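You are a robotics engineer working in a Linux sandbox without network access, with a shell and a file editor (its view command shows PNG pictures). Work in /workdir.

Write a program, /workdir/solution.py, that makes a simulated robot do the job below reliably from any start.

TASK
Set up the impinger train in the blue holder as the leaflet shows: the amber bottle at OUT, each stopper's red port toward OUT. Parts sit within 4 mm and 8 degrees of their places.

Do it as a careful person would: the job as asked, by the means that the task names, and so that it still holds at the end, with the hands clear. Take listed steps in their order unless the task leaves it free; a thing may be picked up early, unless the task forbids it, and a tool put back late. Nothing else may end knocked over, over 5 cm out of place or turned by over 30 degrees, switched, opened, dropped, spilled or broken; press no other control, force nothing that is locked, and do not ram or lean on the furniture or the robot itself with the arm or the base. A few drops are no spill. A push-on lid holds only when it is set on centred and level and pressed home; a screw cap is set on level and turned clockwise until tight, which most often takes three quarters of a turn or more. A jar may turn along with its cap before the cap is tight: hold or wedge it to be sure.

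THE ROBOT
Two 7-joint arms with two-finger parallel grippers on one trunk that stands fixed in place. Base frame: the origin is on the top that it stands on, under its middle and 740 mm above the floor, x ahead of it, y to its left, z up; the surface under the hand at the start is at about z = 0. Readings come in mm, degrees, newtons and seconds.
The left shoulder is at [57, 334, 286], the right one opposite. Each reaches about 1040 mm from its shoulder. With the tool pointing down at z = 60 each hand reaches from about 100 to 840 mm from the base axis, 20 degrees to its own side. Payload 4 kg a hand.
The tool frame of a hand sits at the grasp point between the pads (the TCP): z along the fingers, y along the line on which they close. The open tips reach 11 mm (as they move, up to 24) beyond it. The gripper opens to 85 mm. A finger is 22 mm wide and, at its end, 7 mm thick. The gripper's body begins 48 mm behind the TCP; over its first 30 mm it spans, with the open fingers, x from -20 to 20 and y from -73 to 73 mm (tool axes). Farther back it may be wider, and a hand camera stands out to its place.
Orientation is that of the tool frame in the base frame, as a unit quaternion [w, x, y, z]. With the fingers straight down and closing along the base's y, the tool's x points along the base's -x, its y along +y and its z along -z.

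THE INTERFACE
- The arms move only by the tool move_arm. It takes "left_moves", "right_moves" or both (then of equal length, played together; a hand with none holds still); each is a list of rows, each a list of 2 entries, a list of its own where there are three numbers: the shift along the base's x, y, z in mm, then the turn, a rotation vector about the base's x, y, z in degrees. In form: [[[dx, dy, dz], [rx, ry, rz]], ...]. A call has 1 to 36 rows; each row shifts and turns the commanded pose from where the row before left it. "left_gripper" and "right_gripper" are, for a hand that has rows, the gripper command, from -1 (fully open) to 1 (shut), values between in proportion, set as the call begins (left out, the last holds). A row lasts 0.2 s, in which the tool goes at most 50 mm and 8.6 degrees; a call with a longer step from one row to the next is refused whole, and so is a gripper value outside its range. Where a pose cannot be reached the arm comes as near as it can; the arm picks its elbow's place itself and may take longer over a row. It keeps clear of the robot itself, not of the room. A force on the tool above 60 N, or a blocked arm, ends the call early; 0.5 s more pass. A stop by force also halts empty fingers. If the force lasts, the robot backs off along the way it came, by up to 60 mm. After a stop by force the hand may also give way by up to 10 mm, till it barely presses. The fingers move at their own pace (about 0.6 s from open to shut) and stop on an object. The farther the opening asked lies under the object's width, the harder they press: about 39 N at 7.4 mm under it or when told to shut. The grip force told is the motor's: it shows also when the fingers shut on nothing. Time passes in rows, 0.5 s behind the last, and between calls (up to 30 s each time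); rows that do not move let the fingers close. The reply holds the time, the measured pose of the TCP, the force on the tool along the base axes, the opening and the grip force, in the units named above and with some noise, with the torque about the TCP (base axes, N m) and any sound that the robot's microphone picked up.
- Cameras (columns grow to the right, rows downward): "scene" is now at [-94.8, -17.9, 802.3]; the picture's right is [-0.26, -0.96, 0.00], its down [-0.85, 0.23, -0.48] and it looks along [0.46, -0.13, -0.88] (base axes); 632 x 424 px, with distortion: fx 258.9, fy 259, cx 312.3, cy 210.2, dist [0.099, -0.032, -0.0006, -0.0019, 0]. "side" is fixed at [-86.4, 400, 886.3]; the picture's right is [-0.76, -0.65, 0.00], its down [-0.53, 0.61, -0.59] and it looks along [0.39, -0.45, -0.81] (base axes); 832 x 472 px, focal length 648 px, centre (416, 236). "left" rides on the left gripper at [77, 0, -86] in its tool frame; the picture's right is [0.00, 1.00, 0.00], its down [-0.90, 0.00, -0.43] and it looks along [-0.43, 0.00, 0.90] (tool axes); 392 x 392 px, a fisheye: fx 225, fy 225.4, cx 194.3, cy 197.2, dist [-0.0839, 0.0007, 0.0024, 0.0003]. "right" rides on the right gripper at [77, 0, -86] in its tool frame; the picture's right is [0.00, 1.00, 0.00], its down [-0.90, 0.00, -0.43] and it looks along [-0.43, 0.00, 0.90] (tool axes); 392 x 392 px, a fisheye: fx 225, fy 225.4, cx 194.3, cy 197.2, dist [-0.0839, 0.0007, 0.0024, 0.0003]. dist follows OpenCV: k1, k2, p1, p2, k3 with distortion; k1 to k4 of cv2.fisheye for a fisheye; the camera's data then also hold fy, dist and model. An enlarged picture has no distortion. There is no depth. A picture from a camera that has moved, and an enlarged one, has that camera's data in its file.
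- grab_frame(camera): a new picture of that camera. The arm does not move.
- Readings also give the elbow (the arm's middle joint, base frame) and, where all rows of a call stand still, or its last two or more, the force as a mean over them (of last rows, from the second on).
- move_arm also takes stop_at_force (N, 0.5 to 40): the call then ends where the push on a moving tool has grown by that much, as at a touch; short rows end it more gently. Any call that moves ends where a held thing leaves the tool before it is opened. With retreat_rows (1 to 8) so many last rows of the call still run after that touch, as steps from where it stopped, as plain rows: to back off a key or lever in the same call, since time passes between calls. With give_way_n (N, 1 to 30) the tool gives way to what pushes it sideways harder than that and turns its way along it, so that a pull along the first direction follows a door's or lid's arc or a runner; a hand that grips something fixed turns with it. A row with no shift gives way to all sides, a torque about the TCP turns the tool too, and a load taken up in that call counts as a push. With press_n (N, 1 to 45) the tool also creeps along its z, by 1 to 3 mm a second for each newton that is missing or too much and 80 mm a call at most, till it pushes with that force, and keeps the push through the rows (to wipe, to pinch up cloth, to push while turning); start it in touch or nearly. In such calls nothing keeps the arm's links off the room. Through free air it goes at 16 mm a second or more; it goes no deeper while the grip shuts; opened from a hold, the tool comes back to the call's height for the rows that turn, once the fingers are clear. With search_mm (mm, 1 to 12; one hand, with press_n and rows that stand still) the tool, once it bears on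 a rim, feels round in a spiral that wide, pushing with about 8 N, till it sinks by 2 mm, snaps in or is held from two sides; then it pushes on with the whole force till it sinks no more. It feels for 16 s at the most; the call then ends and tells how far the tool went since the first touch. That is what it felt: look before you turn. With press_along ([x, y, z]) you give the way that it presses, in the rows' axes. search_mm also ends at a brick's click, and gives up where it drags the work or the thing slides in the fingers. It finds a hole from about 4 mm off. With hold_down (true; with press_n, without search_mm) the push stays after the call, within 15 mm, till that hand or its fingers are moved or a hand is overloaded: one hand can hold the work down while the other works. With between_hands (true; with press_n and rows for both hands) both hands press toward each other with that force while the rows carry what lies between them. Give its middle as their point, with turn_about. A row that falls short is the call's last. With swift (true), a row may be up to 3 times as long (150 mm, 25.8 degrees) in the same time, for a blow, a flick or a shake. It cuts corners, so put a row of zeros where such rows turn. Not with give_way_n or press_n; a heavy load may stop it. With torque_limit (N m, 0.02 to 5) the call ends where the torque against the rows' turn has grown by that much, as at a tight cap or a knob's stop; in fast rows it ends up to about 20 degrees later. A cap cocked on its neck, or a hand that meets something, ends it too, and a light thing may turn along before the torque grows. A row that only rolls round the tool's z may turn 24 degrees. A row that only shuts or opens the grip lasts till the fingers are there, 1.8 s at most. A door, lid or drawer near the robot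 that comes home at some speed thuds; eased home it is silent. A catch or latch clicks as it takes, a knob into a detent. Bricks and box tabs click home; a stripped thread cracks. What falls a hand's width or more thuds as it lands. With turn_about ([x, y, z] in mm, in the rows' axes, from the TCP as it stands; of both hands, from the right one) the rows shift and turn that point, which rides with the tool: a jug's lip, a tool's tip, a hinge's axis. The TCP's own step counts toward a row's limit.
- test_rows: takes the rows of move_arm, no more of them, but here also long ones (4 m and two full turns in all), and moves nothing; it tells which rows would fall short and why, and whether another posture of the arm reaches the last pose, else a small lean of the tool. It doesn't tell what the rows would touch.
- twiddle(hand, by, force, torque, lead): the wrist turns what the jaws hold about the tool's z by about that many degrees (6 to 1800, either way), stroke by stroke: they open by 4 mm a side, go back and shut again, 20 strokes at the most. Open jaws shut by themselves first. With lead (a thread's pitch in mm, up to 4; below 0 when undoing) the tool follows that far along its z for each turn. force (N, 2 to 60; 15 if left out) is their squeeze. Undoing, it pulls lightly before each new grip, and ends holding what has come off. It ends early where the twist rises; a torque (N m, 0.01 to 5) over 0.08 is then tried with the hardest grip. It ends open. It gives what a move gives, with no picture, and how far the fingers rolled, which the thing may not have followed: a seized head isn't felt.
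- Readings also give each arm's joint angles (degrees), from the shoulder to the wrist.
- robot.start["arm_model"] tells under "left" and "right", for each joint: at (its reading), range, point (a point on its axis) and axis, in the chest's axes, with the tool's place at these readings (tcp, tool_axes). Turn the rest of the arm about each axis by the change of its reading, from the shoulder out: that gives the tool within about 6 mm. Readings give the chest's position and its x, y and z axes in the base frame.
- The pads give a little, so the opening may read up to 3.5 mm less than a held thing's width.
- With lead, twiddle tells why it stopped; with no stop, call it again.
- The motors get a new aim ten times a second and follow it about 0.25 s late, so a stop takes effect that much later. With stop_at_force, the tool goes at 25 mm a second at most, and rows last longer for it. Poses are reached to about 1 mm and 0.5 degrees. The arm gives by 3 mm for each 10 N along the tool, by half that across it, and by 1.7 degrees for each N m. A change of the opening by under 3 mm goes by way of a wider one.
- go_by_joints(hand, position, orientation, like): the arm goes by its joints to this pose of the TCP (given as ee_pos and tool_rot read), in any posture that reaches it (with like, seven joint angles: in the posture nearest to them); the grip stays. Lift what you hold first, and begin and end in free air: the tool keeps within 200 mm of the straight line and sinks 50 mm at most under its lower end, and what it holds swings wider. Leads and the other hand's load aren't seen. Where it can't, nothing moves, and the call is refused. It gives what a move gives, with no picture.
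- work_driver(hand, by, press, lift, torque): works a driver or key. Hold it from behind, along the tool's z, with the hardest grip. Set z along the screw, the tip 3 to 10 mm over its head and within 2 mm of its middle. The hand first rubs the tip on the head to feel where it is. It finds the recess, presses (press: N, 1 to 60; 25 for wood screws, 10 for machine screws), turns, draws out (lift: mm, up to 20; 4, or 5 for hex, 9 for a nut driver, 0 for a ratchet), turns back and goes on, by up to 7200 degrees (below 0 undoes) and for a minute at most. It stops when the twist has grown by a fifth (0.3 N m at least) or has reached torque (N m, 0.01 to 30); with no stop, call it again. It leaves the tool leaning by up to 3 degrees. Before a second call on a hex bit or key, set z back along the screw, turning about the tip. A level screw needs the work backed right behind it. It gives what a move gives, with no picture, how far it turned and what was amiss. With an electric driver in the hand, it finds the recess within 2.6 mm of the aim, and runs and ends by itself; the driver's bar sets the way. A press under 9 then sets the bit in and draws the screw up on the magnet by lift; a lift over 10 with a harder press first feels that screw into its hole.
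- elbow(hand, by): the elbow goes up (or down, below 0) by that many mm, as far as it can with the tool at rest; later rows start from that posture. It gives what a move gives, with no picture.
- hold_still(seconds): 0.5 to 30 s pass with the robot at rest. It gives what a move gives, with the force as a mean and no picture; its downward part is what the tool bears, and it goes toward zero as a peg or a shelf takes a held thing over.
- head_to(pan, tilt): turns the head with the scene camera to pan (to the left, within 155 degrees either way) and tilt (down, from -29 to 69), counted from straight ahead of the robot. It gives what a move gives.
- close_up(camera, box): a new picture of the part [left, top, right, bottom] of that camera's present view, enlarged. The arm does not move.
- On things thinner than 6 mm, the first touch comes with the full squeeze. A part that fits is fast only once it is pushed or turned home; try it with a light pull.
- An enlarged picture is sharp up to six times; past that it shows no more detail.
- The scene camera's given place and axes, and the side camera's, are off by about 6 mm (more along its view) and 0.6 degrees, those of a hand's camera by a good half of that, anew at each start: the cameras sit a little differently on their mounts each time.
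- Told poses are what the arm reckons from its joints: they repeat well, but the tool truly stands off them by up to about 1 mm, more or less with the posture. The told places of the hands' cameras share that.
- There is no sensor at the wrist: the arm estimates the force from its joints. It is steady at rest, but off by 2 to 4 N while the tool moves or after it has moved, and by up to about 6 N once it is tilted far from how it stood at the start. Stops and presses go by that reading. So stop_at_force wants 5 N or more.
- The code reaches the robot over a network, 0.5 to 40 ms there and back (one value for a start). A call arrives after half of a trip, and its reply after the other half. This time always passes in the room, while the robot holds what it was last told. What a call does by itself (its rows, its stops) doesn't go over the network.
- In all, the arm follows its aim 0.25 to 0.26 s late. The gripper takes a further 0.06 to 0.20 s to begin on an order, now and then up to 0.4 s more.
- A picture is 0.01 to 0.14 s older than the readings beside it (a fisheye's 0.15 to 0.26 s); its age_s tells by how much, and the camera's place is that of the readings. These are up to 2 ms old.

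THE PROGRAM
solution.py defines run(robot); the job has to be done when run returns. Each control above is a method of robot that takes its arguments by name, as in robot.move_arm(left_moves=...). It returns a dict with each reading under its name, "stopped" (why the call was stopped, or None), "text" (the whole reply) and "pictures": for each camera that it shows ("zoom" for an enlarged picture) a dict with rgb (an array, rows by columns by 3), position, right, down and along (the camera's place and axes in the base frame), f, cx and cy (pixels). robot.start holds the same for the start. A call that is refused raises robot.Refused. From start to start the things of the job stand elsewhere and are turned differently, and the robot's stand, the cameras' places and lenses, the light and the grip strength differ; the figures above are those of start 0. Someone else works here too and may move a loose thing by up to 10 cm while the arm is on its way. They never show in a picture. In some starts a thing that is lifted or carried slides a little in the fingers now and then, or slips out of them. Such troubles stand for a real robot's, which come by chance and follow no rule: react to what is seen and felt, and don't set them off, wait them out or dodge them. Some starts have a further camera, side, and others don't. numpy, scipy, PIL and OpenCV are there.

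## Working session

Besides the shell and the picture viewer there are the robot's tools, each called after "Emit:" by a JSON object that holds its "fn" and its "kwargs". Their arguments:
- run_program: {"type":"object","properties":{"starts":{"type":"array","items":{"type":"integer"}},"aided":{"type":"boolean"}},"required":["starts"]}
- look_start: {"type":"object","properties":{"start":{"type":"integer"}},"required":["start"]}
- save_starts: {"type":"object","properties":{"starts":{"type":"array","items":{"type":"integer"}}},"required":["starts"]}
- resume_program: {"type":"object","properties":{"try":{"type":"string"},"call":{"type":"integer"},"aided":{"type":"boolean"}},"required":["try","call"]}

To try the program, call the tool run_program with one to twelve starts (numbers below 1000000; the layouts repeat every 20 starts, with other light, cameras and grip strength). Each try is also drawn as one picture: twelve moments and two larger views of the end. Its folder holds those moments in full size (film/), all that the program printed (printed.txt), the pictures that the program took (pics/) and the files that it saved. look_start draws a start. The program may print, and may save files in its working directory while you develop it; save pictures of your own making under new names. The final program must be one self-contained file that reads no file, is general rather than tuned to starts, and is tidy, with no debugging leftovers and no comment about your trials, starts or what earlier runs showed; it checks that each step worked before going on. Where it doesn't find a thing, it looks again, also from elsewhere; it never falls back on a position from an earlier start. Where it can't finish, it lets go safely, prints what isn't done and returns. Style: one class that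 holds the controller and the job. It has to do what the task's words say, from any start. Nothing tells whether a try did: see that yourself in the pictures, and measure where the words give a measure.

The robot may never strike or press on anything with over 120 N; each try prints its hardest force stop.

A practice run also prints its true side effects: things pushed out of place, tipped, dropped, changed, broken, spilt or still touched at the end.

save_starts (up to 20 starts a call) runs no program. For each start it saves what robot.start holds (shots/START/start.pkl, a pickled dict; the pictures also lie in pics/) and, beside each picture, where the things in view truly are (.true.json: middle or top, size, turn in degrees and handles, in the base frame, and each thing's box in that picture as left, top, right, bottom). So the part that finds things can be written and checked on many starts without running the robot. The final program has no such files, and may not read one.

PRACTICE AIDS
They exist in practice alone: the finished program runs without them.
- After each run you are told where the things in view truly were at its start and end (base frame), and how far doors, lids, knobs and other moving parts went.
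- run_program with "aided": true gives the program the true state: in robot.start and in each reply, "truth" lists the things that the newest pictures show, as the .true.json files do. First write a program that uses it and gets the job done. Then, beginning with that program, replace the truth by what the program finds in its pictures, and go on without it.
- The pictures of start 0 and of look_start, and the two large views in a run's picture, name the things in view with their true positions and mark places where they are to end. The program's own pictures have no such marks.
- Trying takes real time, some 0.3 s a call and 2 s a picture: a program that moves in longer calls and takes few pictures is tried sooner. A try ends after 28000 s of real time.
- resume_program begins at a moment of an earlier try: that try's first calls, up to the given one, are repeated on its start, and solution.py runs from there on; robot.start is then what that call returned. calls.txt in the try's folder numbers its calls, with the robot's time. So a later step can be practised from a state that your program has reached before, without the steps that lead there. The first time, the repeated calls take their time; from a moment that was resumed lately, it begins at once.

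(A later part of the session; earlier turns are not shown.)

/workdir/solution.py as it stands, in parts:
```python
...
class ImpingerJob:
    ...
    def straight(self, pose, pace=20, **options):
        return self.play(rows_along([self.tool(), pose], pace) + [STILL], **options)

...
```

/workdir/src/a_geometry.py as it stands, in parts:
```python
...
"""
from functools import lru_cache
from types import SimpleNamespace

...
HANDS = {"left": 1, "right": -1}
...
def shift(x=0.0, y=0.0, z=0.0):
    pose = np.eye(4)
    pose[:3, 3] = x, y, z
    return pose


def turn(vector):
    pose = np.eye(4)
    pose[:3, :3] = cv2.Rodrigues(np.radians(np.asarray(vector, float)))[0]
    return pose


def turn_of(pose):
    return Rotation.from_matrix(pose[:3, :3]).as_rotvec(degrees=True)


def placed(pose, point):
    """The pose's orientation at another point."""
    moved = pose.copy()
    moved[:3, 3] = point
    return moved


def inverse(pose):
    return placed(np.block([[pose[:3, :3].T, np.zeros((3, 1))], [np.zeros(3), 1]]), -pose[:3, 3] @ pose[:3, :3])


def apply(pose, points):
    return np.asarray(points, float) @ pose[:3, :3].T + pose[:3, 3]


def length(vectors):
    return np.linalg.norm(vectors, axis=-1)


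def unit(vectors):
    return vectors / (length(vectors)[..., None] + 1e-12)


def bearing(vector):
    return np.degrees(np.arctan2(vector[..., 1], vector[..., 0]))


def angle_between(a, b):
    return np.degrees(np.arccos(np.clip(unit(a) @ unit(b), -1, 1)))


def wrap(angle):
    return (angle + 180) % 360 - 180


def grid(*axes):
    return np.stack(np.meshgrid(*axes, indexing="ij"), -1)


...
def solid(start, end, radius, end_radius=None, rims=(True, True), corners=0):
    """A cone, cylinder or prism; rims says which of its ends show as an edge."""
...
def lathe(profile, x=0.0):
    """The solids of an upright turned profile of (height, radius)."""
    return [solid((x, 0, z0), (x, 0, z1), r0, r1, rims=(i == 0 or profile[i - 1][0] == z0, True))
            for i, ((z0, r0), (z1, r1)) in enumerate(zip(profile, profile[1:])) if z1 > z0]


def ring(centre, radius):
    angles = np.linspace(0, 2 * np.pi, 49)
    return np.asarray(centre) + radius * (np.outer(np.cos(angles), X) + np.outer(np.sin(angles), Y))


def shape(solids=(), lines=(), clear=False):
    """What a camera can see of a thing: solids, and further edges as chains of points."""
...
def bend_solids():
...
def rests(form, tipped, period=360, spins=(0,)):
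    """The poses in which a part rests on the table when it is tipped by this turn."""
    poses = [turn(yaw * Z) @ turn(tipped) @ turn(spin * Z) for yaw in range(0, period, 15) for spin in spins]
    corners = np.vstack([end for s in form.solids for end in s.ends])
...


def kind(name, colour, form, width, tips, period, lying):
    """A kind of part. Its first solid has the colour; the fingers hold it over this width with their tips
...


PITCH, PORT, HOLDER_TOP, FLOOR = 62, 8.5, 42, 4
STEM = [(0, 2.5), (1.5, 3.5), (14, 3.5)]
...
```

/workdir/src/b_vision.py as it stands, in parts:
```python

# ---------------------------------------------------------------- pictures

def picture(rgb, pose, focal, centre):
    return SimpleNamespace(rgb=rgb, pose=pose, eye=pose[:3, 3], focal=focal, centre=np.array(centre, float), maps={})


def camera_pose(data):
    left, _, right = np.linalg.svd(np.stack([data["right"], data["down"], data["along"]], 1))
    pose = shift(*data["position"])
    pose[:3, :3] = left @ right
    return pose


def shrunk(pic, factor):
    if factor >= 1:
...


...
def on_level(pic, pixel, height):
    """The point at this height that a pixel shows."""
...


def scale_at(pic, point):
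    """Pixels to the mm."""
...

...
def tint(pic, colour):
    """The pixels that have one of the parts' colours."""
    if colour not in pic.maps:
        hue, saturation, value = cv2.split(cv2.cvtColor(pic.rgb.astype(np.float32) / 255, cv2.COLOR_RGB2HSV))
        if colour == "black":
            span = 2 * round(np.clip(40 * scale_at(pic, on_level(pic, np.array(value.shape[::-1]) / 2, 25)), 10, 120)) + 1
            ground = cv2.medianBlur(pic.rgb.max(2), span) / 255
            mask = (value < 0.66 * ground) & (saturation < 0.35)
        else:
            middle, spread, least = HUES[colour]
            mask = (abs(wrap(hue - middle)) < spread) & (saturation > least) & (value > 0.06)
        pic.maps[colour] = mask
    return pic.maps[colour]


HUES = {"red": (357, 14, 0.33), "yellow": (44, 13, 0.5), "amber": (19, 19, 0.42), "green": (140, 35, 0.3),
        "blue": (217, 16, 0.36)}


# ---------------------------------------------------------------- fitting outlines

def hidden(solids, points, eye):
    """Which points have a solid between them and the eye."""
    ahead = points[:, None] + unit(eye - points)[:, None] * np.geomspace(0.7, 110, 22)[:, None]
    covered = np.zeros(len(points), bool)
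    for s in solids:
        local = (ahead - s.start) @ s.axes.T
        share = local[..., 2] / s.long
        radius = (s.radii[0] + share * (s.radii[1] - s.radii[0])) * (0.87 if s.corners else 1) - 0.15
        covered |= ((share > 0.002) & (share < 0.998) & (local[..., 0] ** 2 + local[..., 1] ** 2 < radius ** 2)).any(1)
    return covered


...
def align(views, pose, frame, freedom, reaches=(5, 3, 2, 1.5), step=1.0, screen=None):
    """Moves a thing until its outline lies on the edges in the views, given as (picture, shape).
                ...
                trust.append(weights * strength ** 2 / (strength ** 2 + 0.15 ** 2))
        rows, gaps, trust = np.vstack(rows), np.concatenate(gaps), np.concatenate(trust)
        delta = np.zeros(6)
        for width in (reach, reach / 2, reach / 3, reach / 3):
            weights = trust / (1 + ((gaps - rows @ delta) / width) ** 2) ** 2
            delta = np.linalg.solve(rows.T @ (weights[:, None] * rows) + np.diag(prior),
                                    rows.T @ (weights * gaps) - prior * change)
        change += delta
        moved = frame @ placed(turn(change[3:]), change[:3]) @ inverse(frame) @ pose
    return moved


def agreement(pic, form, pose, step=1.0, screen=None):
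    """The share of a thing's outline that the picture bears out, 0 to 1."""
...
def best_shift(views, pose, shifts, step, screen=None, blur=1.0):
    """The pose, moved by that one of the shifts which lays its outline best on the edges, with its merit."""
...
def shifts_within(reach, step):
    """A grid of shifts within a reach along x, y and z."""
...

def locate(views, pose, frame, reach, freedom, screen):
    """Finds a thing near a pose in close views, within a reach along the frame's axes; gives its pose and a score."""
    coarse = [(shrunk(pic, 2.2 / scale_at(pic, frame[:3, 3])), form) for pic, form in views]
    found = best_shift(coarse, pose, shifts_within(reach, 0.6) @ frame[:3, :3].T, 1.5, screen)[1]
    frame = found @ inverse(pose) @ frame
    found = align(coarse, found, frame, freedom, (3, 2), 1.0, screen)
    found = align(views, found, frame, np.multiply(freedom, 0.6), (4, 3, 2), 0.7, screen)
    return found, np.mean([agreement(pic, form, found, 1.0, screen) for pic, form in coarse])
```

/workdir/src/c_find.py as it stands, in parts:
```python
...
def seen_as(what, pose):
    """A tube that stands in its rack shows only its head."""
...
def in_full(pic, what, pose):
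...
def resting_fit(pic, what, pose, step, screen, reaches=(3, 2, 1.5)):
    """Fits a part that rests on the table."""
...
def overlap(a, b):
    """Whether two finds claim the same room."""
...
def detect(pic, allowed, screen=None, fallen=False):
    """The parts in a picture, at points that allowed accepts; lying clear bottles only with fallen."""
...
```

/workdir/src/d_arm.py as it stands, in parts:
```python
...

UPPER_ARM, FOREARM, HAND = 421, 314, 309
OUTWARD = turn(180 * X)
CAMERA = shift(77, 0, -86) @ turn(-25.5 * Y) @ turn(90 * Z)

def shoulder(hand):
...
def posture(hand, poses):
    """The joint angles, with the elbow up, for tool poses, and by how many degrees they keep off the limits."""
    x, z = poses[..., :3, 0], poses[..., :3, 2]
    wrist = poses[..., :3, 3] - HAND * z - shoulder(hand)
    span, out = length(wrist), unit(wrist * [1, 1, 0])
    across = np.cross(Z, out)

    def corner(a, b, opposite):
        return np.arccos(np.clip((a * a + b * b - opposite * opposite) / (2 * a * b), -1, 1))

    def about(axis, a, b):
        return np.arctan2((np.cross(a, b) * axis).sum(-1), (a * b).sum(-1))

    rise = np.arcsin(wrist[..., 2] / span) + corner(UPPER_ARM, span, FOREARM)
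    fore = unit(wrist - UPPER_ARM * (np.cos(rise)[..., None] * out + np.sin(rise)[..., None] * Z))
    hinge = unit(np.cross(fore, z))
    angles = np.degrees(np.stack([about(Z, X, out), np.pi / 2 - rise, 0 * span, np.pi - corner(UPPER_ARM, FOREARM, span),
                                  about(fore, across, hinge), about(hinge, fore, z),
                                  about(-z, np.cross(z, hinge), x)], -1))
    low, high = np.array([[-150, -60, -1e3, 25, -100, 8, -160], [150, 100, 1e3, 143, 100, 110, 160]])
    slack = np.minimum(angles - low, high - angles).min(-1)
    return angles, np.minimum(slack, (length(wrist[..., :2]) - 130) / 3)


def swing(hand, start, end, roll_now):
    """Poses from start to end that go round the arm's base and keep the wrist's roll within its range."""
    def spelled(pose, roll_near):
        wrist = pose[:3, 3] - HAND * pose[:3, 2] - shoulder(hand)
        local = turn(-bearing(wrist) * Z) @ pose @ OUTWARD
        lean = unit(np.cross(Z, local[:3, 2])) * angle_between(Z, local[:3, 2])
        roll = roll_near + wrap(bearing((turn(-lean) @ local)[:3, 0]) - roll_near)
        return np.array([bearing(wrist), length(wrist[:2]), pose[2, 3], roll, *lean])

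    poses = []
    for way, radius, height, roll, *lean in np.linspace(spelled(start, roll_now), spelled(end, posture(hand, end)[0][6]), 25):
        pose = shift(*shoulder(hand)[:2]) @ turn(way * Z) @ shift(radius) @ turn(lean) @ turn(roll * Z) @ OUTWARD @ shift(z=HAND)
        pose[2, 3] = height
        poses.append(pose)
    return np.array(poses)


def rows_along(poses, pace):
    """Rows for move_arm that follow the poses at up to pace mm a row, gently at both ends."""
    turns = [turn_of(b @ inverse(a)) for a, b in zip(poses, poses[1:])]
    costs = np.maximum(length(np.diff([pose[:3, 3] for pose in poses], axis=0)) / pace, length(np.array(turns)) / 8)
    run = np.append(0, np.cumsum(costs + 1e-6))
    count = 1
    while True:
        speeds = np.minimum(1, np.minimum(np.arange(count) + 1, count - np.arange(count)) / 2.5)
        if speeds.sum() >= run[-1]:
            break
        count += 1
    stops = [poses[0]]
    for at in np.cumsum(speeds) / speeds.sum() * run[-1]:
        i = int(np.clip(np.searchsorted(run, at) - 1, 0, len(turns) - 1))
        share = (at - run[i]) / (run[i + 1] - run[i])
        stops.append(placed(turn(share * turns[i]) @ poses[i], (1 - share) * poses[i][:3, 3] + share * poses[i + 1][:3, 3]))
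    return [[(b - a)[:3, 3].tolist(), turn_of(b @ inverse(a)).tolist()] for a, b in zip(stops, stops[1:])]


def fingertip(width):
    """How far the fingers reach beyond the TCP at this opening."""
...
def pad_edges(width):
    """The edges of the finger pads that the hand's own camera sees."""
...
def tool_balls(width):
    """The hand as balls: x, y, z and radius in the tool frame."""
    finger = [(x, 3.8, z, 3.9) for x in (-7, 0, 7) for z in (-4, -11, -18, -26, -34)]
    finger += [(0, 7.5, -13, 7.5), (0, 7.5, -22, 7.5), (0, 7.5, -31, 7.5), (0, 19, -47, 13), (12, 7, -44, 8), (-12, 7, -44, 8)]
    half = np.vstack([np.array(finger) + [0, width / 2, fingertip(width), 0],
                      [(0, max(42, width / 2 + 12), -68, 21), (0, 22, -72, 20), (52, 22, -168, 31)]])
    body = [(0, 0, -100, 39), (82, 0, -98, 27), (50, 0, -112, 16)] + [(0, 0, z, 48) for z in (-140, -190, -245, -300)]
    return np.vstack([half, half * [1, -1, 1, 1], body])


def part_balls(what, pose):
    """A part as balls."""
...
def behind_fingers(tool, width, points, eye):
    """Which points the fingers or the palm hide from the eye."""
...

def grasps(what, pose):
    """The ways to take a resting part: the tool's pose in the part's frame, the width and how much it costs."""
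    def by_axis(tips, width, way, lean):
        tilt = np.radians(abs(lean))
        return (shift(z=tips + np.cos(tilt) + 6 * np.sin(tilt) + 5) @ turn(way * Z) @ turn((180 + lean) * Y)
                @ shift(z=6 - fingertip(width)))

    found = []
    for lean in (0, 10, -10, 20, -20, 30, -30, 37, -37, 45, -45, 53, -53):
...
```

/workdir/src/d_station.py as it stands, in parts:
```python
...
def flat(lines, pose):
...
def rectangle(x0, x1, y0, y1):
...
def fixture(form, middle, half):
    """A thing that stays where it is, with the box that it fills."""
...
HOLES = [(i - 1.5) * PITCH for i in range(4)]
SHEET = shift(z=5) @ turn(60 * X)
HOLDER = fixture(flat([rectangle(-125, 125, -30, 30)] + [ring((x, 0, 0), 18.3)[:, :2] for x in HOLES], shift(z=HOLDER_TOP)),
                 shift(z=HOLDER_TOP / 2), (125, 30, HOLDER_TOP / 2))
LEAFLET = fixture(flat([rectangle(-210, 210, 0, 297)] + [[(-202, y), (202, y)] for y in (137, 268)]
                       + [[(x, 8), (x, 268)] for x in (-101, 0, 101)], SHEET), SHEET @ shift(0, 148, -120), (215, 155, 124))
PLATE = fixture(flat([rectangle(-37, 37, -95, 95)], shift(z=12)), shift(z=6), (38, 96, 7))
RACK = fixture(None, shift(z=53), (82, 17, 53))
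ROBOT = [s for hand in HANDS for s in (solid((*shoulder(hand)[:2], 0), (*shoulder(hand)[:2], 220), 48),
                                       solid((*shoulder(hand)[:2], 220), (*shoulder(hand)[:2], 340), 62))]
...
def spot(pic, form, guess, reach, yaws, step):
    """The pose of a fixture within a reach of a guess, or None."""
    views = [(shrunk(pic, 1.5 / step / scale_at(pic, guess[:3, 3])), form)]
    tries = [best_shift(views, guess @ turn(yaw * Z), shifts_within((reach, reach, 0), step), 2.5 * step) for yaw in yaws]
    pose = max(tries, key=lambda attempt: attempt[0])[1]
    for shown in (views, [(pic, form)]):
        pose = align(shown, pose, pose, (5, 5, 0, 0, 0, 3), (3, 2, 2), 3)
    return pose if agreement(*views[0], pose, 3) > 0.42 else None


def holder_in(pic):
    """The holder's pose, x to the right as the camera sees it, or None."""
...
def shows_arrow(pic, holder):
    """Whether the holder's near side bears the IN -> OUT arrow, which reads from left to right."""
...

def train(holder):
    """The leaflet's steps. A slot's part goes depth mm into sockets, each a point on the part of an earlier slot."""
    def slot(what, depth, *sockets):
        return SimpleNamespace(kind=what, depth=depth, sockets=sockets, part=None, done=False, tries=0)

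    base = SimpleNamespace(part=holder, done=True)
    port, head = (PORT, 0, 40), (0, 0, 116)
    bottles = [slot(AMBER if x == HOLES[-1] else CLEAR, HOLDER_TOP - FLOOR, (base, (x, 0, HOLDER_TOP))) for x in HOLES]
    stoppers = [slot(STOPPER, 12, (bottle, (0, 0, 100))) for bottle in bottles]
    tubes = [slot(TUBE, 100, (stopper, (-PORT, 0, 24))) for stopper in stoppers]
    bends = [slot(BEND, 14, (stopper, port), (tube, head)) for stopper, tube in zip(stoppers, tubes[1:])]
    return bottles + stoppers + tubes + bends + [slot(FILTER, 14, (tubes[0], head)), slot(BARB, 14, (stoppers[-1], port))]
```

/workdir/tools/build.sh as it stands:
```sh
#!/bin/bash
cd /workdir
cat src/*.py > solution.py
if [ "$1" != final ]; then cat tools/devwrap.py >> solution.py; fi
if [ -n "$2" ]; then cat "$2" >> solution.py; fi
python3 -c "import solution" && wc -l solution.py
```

View /workdir/tmp/a.png

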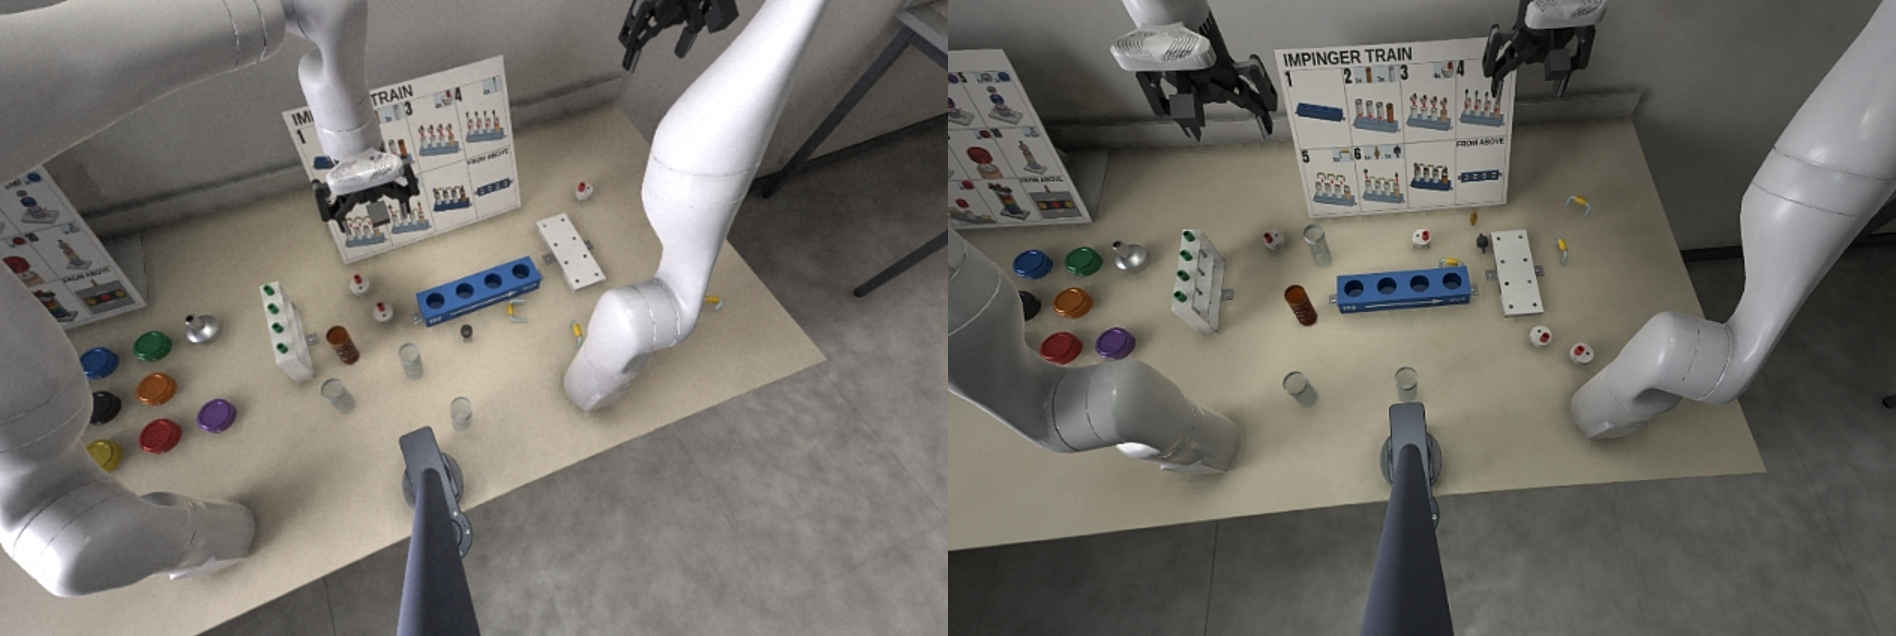

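```bash
cd /workdir && cp -r src src_v1 && python3 - <<'E'
import re
def sub(path, old, new, count=1):
    s=open(path).read(); assert old in s, (path, old); open(path,'w').write(s.replace(old,new,count))
A='src/a_geometry.py'
sub(A,'from functools import lru_cache\n','from functools import lru_cache\n')
sub(A,'''def inverse(pose):
    return placed(np.block([[pose[:3, :3].T, np.zeros((3, 1))], [np.zeros(3), 1]]), -pose[:3, 3] @ pose[:3, :3])
''','''def rigid(axes, point):
    """The pose at a point whose axes come nearest to these columns."""
    left, _, right = np.linalg.svd(axes)
    pose = shift(*point)
    pose[:3, :3] = left @ right
    return pose


def inverse(pose):
    return np.linalg.inv(pose)


def between(start, end, share):
    point = (1 - share) * start[:3, 3] + share * end[:3, 3]
    return rigid((turn(share * turn_of(end @ inverse(start))) @ start)[:3, :3], point)


def apart(a, b):
    """How far two poses differ, a degree counting as 2 mm."""
    return max(length((a - b)[:3, 3]), 2 * length(turn_of(a @ inverse(b))))
''')
s=open(A).read()
i=s.index('PITCH, PORT, HOLDER_TOP'); 
s=s[:i]+'''def bottle_shape(clear):
    return shape(lathe([(0, 18), (100, 18)]), [ring((0, 0, 86), 18), ring((0, 0, 100), 15.5)], clear)


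PITCH, PORT, HOLDER_TOP, FLOOR = 62, 8.5, 43, 6
STEM = [(0, 2.5), (1.5, 3.45), (14, 3.45)]
CORK = lathe([(24, 7), (40, 7)], PORT) + lathe([(0, 13.5), (1.5, 15), (12, 15), (12, 19), (23.4, 19)])
TUBE_HEAD = shape(lathe([(100, 7), (116, 7)]), [ring((0, 0, 116), 5.1)])
TUBE_SHAPE = shape(TUBE_HEAD.solids + lathe([(0, 1.2), (4, 3), (100, 3)]), [ring((0, 0, 116), 5.1)])
STOPPER_SHAPE = shape(CORK, [ring((PORT, 0, 40), 5.1), ring((-PORT, 0, 24), 3.4)])
FITTED_SHAPE = shape(CORK + lathe([(24, 7), (40, 7)], -PORT), [ring((x, 0, 40), 5.1) for x in (-PORT, PORT)])
FILTER_SHAPE = shape(lathe([(20, 11.4), (34.1, 11.4), (37.1, 3), (46, 3)]) + lathe(STEM + [(20, 11.4)]))
BARB_SHAPE = shape([solid((0, 0, 14), (0, 0, 29), 8.08, corners=6)] + lathe(STEM)
                   + lathe([(29, 3.4), (41, 3.4), (45.5, 2.4)]))

CLEAR = kind("clear bottle", None, bottle_shape(True), 36, 64, 15, [(90 * Y, 360)])
AMBER = kind("amber bottle", "amber", bottle_shape(False), 36, 64, 15, [(90 * Y, 360)])
STOPPER = kind("stopper", "red", STOPPER_SHAPE, 38, 12, 360, [(tip * Y, 360, range(0, 360, 45)) for tip in (90, 69)])
FITTED = kind("stopper with its dip tube", "red", FITTED_SHAPE, 38, 13, 360, [])
TUBE = kind("dip tube", "green", TUBE_SHAPE, 14, 102, 15, [(87.6 * Y, 360)])
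BEND = kind("glass bend", "yellow", shape(bend_solids()), 12, 23, 180, [(85.5 * X, 360)])
FILTER = kind("inlet filter", "black", FILTER_SHAPE, 22.5, 17, 15, [(90 * Y, 360)])
BARB = kind("hose barb", "yellow", BARB_SHAPE, 14, 15.5, 60, [(90 * Y, 360, (30,))])
KINDS = (CLEAR, AMBER, STOPPER, TUBE, BEND, FILTER, BARB)
TUBE.rests[0] = [shift(z=6)]
'''
open(A,'w').write(s)

B='src/b_vision.py'
sub(B,'''    left, _, right = np.linalg.svd(np.stack([data["right"], data["down"], data["along"]], 1))
    pose = shift(*data["position"])
    pose[:3, :3] = left @ right
    return pose
''','''    return rigid(np.stack([data["right"], data["down"], data["along"]], 1), data["position"])
''')
sub(B,'''            span = 2 * round(np.clip(40 * scale_at(pic, on_level(pic, np.array(value.shape[::-1]) / 2, 25)), 10, 120)) + 1
            ground = cv2.medianBlur(pic.rgb.max(2), span) / 255
''','''            scale = scale_at(pic, on_level(pic, np.array(value.shape[::-1]) / 2, 25))
            ground = cv2.medianBlur(pic.rgb.max(2), 2 * round(np.clip(40 * scale, 10, 120)) + 1) / 255
''')
sub(B,'''

HUES = {"red": (357, 14, 0.33), "yellow": (44, 13, 0.5), "amber": (19, 19, 0.42), "green": (140, 35, 0.3),
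        "blue": (217, 16, 0.36)}
''','')
sub(B,'''# ---------------------------------------------------------------- pictures
''','''# ---------------------------------------------------------------- pictures

# Each colour's hue, how far the hue may stray, and its least saturation.
HUES = {"red": (357, 14, 0.33), "yellow": (44, 13, 0.5), "amber": (19, 19, 0.42), "green": (140, 35, 0.3),
        "blue": (217, 16, 0.36)}

''')
sub(B,'''        covered |= ((share > 0.002) & (share < 0.998) & (local[..., 0] ** 2 + local[..., 1] ** 2 < radius ** 2)).any(1)
''','''        covered |= ((abs(share - 0.5) < 0.498) & (local[..., 0] ** 2 + local[..., 1] ** 2 < radius ** 2)).any(1)
''')
sub(B,'''        moved = frame @ placed(turn(change[3:]), change[:3]) @ inverse(frame) @ pose
    return moved
''','''        moved = frame @ placed(turn(change[3:]), change[:3]) @ inverse(frame) @ pose
    return rigid(moved[:3, :3], moved[:3, 3])
''')
s=open(B).read()
s=s[:s.index('def locate(')]+'''def locate(pic, form, guesses, frame, reach, freedom, screen):
    """Finds a thing in a close picture near one of the guessed poses; gives its pose and a score.

    The frame rides on the thing, which may be off by a reach along its axes.
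    """
    coarse = shrunk(pic, 2.2 / scale_at(pic, (guesses[0] @ frame)[:3, 3]))
    shifts = shifts_within(reach, 0.6)
    tries = [best_shift([(coarse, form)], pose, shifts @ (pose @ frame)[:3, :3].T, 1.5, screen) for pose in guesses]
    fits = []
    for _, pose in sorted(tries, key=lambda attempt: -attempt[0])[:5]:
        pose = align([(coarse, form)], pose, pose @ frame, freedom, (3, 2), 1.0, screen)
        pose = align([(pic, form)], pose, pose @ frame, np.multiply(freedom, 0.6), (4, 3, 2), 0.7, screen)
        fits.append((pose, agreement(coarse, form, pose, 1.0, screen)))
    return max(fits, key=lambda fit: fit[1])
'''
open(B,'w').write(s)

D='src/d_arm.py'
sub(D,'''    angles = np.degrees(np.stack([about(Z, X, out), np.pi / 2 - rise, 0 * span, np.pi - corner(UPPER_ARM, FOREARM, span),
                                  about(fore, across, hinge), about(hinge, fore, z),
                                  about(-z, np.cross(z, hinge), x)], -1))
''','''    upper = [about(Z, X, out), np.pi / 2 - rise, 0 * span, np.pi - corner(UPPER_ARM, FOREARM, span)]
    lower = [about(fore, across, hinge), about(hinge, fore, z), about(-z, np.cross(z, hinge), x)]
    angles = np.degrees(np.stack(upper + lower, -1))
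''')
sub(D,'''    poses = []
    for way, radius, height, roll, *lean in np.linspace(spelled(start, roll_now), spelled(end, posture(hand, end)[0][6]), 25):
        pose = shift(*shoulder(hand)[:2]) @ turn(way * Z) @ shift(radius) @ turn(lean) @ turn(roll * Z) @ OUTWARD @ shift(z=HAND)
        pose[2, 3] = height
''','''    poses = []
    ends = spelled(start, roll_now), spelled(end, posture(hand, end)[0][6])
    for way, radius, height, roll, *lean in np.linspace(*ends, 25):
        wrist = shift(*shoulder(hand)[:2]) @ turn(way * Z) @ shift(radius) @ turn(lean) @ turn(roll * Z)
        pose = wrist @ OUTWARD @ shift(z=HAND)
        pose[2, 3] = height
''')
sub(D,'''        share = (at - run[i]) / (run[i + 1] - run[i])
        stops.append(placed(turn(share * turns[i]) @ poses[i], (1 - share) * poses[i][:3, 3] + share * poses[i + 1][:3, 3]))
''','''        stops.append(between(poses[i], poses[i + 1], (at - run[i]) / (run[i + 1] - run[i])))
''')
sub(D,'''    finger += [(0, 7.5, -13, 7.5), (0, 7.5, -22, 7.5), (0, 7.5, -31, 7.5), (0, 19, -47, 13), (12, 7, -44, 8), (-12, 7, -44, 8)]
''','''    finger += [(0, 7.5, z, 7.5) for z in (-13, -22, -31)] + [(0, 19, -47, 13), (12, 7, -44, 8), (-12, 7, -44, 8)]
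''')
sub(D,'''    body = [(0, 0, -100, 39), (82, 0, -98, 27), (50, 0, -112, 16)] + [(0, 0, z, 48) for z in (-140, -190, -245, -300)]
''','''    body = [(0, 0, -100, 39), (82, 0, -98, 27), (50, 0, -112, 16)] + [(0, 0, -z, 48) for z in (140, 190, 245, 300)]
''')
s=open(D).read()
s=s[:s.index('def grasps(')]+'''def grips(what):
    """How the fingers can hold a kind of part.

    Each grip has its height on the part, its turn, how far the tips reach past it, its width and its cost.
    """
    for lean in (0, 10, -10, 20, -20, 30, -30, 37, -37, 45, -45, 53, -53, 70, -70, 90, -90):
        tipped = turn((180 + lean) * Y)
        above_tips = 5 + np.cos(np.radians(lean)) + 6 * np.sin(np.radians(abs(lean)))
        if what is BEND:
            for way in (0, 180):
                yield 5 + above_tips, turn((way + 90) * Z) @ tipped, 6, 52, 100
                for roll in (0, 12, -12, 24, -24, 36, -36, 72, -72, 85, -85) * (abs(lean) < 60):
                    yield 34, turn(roll * X) @ turn(way * Z) @ tipped, 11, 12, abs(roll) * 0.7
        else:
            sunk = {BARB.name: 5, TUBE.name: 1.5}.get(what.name, 0) * (abs(lean) > 40)
            for way in range(0, 360, 30 if what is BARB else 15):
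                width, cost = (16, 25) if what is BARB and way % 60 else (what.width, 0)
                yield what.tips - sunk + above_tips, turn(way * Z) @ tipped, 6, width, cost


def lean_of(tools):
    return np.degrees(np.arccos(np.clip(-tools[..., 2, 2], -1, 1)))


def grasps(what, pose):
    """The ways to take a resting part: the tool's pose and the held point in its frame, the width and the cost."""
    ways = []
    for height, turned, beyond, width, cost in grips(what):
        tool = pose @ shift(z=height) @ turned @ shift(z=beyond - fingertip(width))
        balls = tool_balls(width)
        lift = 0.8 - (apply(tool, balls[:, :3])[:, 2] - balls[:, 3]).min()
        if lean_of(tool) < STEEPEST and lift < (1 if pose[2, 2] > 0.9 else 8):
            grasp = inverse(pose) @ shift(z=max(lift, 0)) @ tool
            cost += sum(lean + lean ** 2 / 90 for lean in (lean_of(tool), lean_of(grasp)))
            ways.append(SimpleNamespace(grasp=grasp, point=height * Z, width=width, cost=cost))
    return ways
'''
s=s.replace("UPPER_ARM, FOREARM, HAND = 421, 314, 309\n","UPPER_ARM, FOREARM, HAND = 421, 314, 309\nSTEEPEST = 56\n")
open(D,'w').write(s)

S='src/d_station.py'
sub(S,'''HOLDER = fixture(flat([rectangle(-125, 125, -30, 30)] + [ring((x, 0, 0), 18.3)[:, :2] for x in HOLES], shift(z=HOLDER_TOP)),
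                 shift(z=HOLDER_TOP / 2), (125, 30, HOLDER_TOP / 2))
LEAFLET = fixture(flat([rectangle(-210, 210, 0, 297)] + [[(-202, y), (202, y)] for y in (137, 268)]
                       + [[(x, 8), (x, 268)] for x in (-101, 0, 101)], SHEET), SHEET @ shift(0, 148, -120), (215, 155, 124))
''','''HOLDER_LINES = [rectangle(-125, 125, -30, 30)] + [ring((x, 0, 0), 18.4)[:, :2] for x in HOLES]
LEAFLET_LINES = ([rectangle(-210, 210, 0, 297)] + [[(-202, y), (202, y)] for y in (137, 268)]
                 + [[(x, 8), (x, 268)] for x in (-101, 0, 101)])
HOLDER = fixture(flat(HOLDER_LINES, shift(z=HOLDER_TOP)), shift(z=HOLDER_TOP / 2), (125, 30, HOLDER_TOP / 2))
LEAFLET = fixture(flat(LEAFLET_LINES, SHEET), SHEET @ shift(0, 148, -120), (215, 155, 124))
''')
sub(S,'''    tries = [best_shift(views, guess @ turn(yaw * Z), shifts_within((reach, reach, 0), step), 2.5 * step) for yaw in yaws]
''','''    shifts = shifts_within((reach, reach, 0), step)
    tries = [best_shift(views, guess @ turn(yaw * Z), shifts, 2.5 * step) for yaw in yaws]
''')
s=open(S).read()
s=s[:s.index('def train(')]+'''def train(holder):
    """The leaflet's steps in order. A slot's part goes depth mm into sockets, which are points on earlier parts."""
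    def slot(what, depth, *sockets):
        return SimpleNamespace(kind=what, depth=depth, sockets=sockets, part=None, done=False, tries=0, jams=0)

    base = SimpleNamespace(part=holder)
    port, bore, head = (PORT, 0, 40), (-PORT, 0, 24), (-PORT, 0, 40)
    bottles = [slot(what, HOLDER_TOP - FLOOR, (base, (x, 0, HOLDER_TOP)))
               for what, x in zip((CLEAR, CLEAR, CLEAR, AMBER), HOLES)]
    stoppers = [slot(STOPPER, 12, (bottle, (0, 0, 100))) for bottle in bottles]
    tubes = [slot(TUBE, 100, (stopper, bore)) for stopper in stoppers]
    bends = [slot(BEND, 12, (first, port), (second, head)) for first, second in zip(stoppers, stoppers[1:])]
    ends = [slot(FILTER, 12, (stoppers[0], head)), slot(BARB, 12, (stoppers[-1], port))]
    return bottles + stoppers + tubes + bends + ends
'''
open(S,'w').write(s)
E
cat > src/e_job.py <<'E'


# ---------------------------------------------------------------- the job

STILL = [[0, 0, 0], [0, 0, 0]]
OPENING, RELEASE = 14, 8  # how much wider than a part the fingers open to take it and to let it go
GAP = 5  # how far over its socket a part is measured for the last time
DETOUR = 400  # the cost of setting a part down to take it anew
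TRIES = 8


def without(things, *left_out):
    return [thing for thing in things if all(thing is not other for other in left_out)]


def downward(*steps):
    return [[[0, 0, -float(step)], [0, 0, 0]] for step in steps]


def outside(beyond):
    """The distance to a box from how far a point lies beyond each pair of its faces."""
    return length(np.maximum(beyond, 0)) + np.minimum(beyond.max(-1), 0)


class ImpingerJob:
    """Drives the robot through the leaflet's steps. A step that goes wrong raises RuntimeError and is tried again."""

    def __init__(self, robot):
        self.robot = robot
        self.troubles = RuntimeError, ValueError, robot.Refused
        self.now = robot.start
        self.lenses = {}
        self.mounts = {hand: CAMERA for hand in HANDS}
        self.hand = None
        self.order = None
        self.held = None
        self.dropped = None
        self.holder = None
        self.fixtures = []
        self.loose = []
        self.slots = []
        self.surveys = 0

    # ------------------------------------------------------------ the controller

    def call(self, control, **arguments):
        reply = getattr(self.robot, control)(**arguments)
        if "left_ee_pos" in reply:
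            self.now = reply
        return reply

    def reading(self, name):
        return self.now[f"{self.hand}_{name}"]

    def tool(self):
        return rigid(Rotation.from_quat(np.roll(self.reading("tool_rot"), -1)).as_matrix(), self.reading("ee_pos"))

    def switch_to(self, hand):
        self.hand = hand
        self.order = self.tool()

    def play(self, rows, width=None, **options):
        """Runs rows on the working hand and keeps track of its commanded pose; returns why they were stopped."""
        if width is not None:
            options[f"{self.hand}_gripper"] = float(np.clip(1 - 2 * width / 85, -1, 1))
        stopped = None
        while rows and not stopped:
            batch, rows = rows[:36], rows[36:]
            stopped = self.call("move_arm", **{f"{self.hand}_moves": batch}, **options)["stopped"]
            for step, twist in batch:
                self.order = placed(turn(twist) @ self.order, self.order[:3, 3] + step)
            astray = stopped or apart(self.order, self.tool()) > 1.8
            self.order = between(self.order, self.tool(), 1 if astray else 0.3)
        if self.held and self.reading("width") < self.held.width - 4:
            name, self.held, self.dropped = self.held.kind.name, None, self.tool()[:3, 3]
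            raise RuntimeError(f"the {name} left the fingers")
        return stopped

    def rows_to(self, poses, pace):
        """Rows that go straight from the commanded pose to each of these in turn."""
        legs = zip([self.order, *poses], poses)
        return [row for leg in legs if apart(*leg) > 0.05 for row in rows_along(leg, pace)] + [STILL]

    def rise(self, height, pace):
        self.play(self.rows_to([shift(z=height) @ self.order], pace))

    def creep(self, *poses):
        """Goes straight through the poses at a crawl; tells whether the hand met something on the way."""
        return bool(self.play(self.rows_to(poses, 5), stop_at_force=9))

    def by_joints(self, pose):
        side = HANDS[self.hand]
        like = posture(self.hand, pose)[0] * [-side, 1, 1, 1, side, 1, -side]
        self.call("go_by_joints", hand=self.hand, position=pose[:3, 3].tolist(), like=like.tolist(),
                  orientation=np.roll(Rotation.from_matrix(pose[:3, :3]).as_quat(), 1).tolist())
        self.order = self.tool()

    def aloft(self, pose):
        """A pose high above the table from which the arm gets to this one."""
        way = bearing(pose[:3, 3] - shoulder(self.hand))
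        roll = np.clip(posture(self.hand, pose)[0][6], -150, 150)
        return shift(*shoulder(self.hand)[:2]) @ turn(way * Z) @ shift(420, 0, 400) @ turn(roll * Z) @ OUTWARD

    def travel(self, pose, width=None):
        """Goes up, round and down to a pose, clear of all that is known."""
        for again in (False, True):
            if again or abs(self.reading("joint angles")[2]) > 75:
                self.rise(max(0, 340 - self.order[2, 3]), 40)
                self.by_joints(self.aloft(pose))
            roll = -HANDS[self.hand] * self.reading("joint angles")[6]
            arc = self.lifted(swing(self.hand, self.order, pose, roll))
            rows = self.rows_to([arc[0]], 35)[:-1] + rows_along(arc, 42)
            rows += rows_along([arc[-1], pose], 24) if arc[-1][2, 3] > pose[2, 3] + 0.1 else []
            stopped = self.play(rows + [STILL], width)
            if stopped:
                raise RuntimeError(f"the arm was stopped: {stopped}")
            if apart(self.tool(), pose) < 6:
                return
        raise RuntimeError("the arm fell short")

    def balls(self, hand):
        """A hand and what it holds as balls in the tool frame."""
        balls = tool_balls(round(self.now[f"{hand}_width"]))
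        return np.vstack([balls, part_balls(self.held.kind, self.held.pose)]) if self.held else balls

    def lifted(self, arc):
        """The arc, raised until the hand and what it holds pass over everything."""
        balls = self.balls(self.hand)
        near = length((arc[0] - arc[-1])[:2, 3]) < 110 and length(turn_of(arc[0] @ inverse(arc[-1]))) < 35
        gaps = self.obstacles(fixed=False)
        wanted = min(20, gaps(arc[[0, -1]], balls).min() - 1) if near else 20
        hanging = -(arc[:, 2, :3] @ balls[:, :3].T - balls[:, 3]).min()
        ends = arc[[0, -1], 2, 3]
        for height in np.arange(ends.min() if near else 135 + hanging, 480, 15):
            arc[:, 2, 3] = np.linspace(*np.maximum(ends, height), len(arc))
            if gaps(arc, balls).min() >= wanted:
                break
        return arc

    def parking(self):
        side = HANDS[self.hand]
        return shift(300, 620 * side, 420) @ turn(-40 * side * Z) @ OUTWARD

    def use(self, hand):
        """Makes this the working hand; the other one waits out of the way."""
        if hand != self.hand:
            if apart(self.order, self.parking()) > 10:
                self.travel(self.parking())
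            self.switch_to(hand)

    # ------------------------------------------------------------ cameras

    def look(self, point, radius, camera=None):
        """An enlarged picture of what lies within a radius of a point."""
        camera = camera or self.hand
        lens = self.lenses[camera]
        pose = self.tool() @ self.mounts[camera] if camera in HANDS else camera_pose(lens)
        rim = apply(inverse(pose), point) + radius * np.array([X, Y, -X, -Y])
        angles = np.arctan2(length(rim[:, :2]), rim[:, 2])
        spans = angles * (1 + lens["dist"][0] * angles ** 2) if camera in HANDS else np.tan(np.minimum(angles, 1.3))
        pixels = lens["f"] * spans[:, None] * unit(rim[:, :2]) + [lens["cx"], lens["cy"]]
        size = np.array(lens["rgb"].shape[1::-1])
        half = np.clip(np.ptp(pixels, axis=0).max() / 2, 20, size.min() / 2)
        middle = np.clip(pixels.mean(0), half, size - half)
        shot = self.call("close_up", camera=camera, box=[*(middle - half).tolist(), *(middle + half).tolist()])
        shot = next(iter(shot["pictures"].values()))
        pose = camera_pose(shot) @ (inverse(CAMERA) @ self.mounts[camera] if camera in HANDS else np.eye(4))
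        return picture(shot["rgb"], pose, shot["f"], (shot["cx"], shot["cy"]))

    def look_at(self, points, margin):
        """A picture of the hand's camera that takes in all these points."""
        eye = (self.tool() @ self.mounts[self.hand])[:3, 3]
        rays = unit(np.array(points) - eye)
        a, b = rays[list(np.unravel_index((rays @ rays.T).argmin(), (len(rays),) * 2))]
        distance = length(points[0] - eye)
        return self.look(eye + distance * unit(a + b), distance * length(a - b) / 2 + margin)

    def frame(self, camera):
        self.lenses[camera] = self.call("grab_frame", camera=camera)["pictures"][camera]

    def calibrate(self):
        """Finds how the hand's camera sits on its mount from the finger pads that it sees."""
        self.frame(self.hand)
        for twist in (0, 60, -60):
            if twist:
                self.travel(self.parking() @ turn(twist * Z))
            views = []
            for width, points, radius in ((85, [(0, -45, -8), (0, 45, -8)], 28), (40, [(0, 0, 5)], 42)):
                self.play([STILL] * 4, width)
                for point in points:
                    pic = self.look(apply(self.tool(), point), radius)
                    views.append((picture(pic.rgb, CAMERA, pic.focal, pic.centre), pad_edges(self.reading("width"))))
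            shifts = shifts_within((7, 7, 14), (0.5, 0.5, 1.5)) @ CAMERA[:3, :3].T
            pose = best_shift(views, np.eye(4), shifts, 2.0, blur=2.5)[1]
            pose = align(views, pose, CAMERA, (3, 3, 4, 0.3, 0.3, 0.3), (6, 4, 3, 2, 2), 1.0)
            if min(agreement(pic, form, pose) for pic, form in views) > 0.4:
                self.mounts[self.hand] = inverse(pose) @ CAMERA
                return
        raise RuntimeError(f"the {self.hand} camera does not show its fingers")

    def screen(self, *shown):
        """Tells which points the hand, the holder or a part other than those shown hides from an eye."""
        tool, width = self.tool(), self.reading("width")
        others = [(part.kind, part.pose) for part in without(self.seated(), *shown)]
        others += [(part.kind, tool @ part.pose) for part in without([self.held], None, *shown)]
        into_holder = inverse(self.holder.pose @ HOLDER.middle)

        def hides(points, eye):
            covered = behind_fingers(tool, width, points, eye)
            covered |= outside(abs(apply(into_holder, points)) - HOLDER.half) < -1
            for what, pose in others:
                if len(points) and length((points - pose[:3, 3])[:, :2]).min() < 110:
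                    covered |= hidden(what.form.opaque, apply(inverse(pose), points), apply(inverse(pose), eye))
            return covered
        return hides

    def viewpoint(self, hand, point, tips, like=None):
        """The cheapest pose, with its cost, from which the hand sees a point from above, its tips at this height."""
        outward = bearing(point - shoulder(hand))
        like = outward if like is None else bearing(like[:3, 0] - like[:3, 2] * like[2, 0] / like[2, 2])
        poses, costs = [], []
        choices = grid(range(-180, 180, 20), (20, 60, 100, 140), (0, 45, 100), (0, 18))
        for way, back, rise, lean in choices.reshape(-1, 4):
            pose = turn(lean * apply(turn(outward * Z), Y)) @ turn((like + way) * Z) @ OUTWARD
            poses.append(placed(pose, (point - back * pose[:3, 0]) * [1, 1, 0] + (tips + 22 + rise) * Z))
            costs.append(abs(way) / 5 + abs(back - 20) / 5 + rise / 3 + lean)
        poses = np.array(poses)
        slack = posture(hand, poses)[1]
        costs = np.array(costs) + np.where(slack > 0, 2 * np.maximum(0, 10 - slack), np.inf)
        gaps, balls = self.obstacles(), self.balls(hand)
        screens = [s for s in self.solids(True) if length((s.start - point)[:2]) > 35]
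        best = np.inf, None
        for i in np.argsort(costs):
            if costs[i] >= best[0]:
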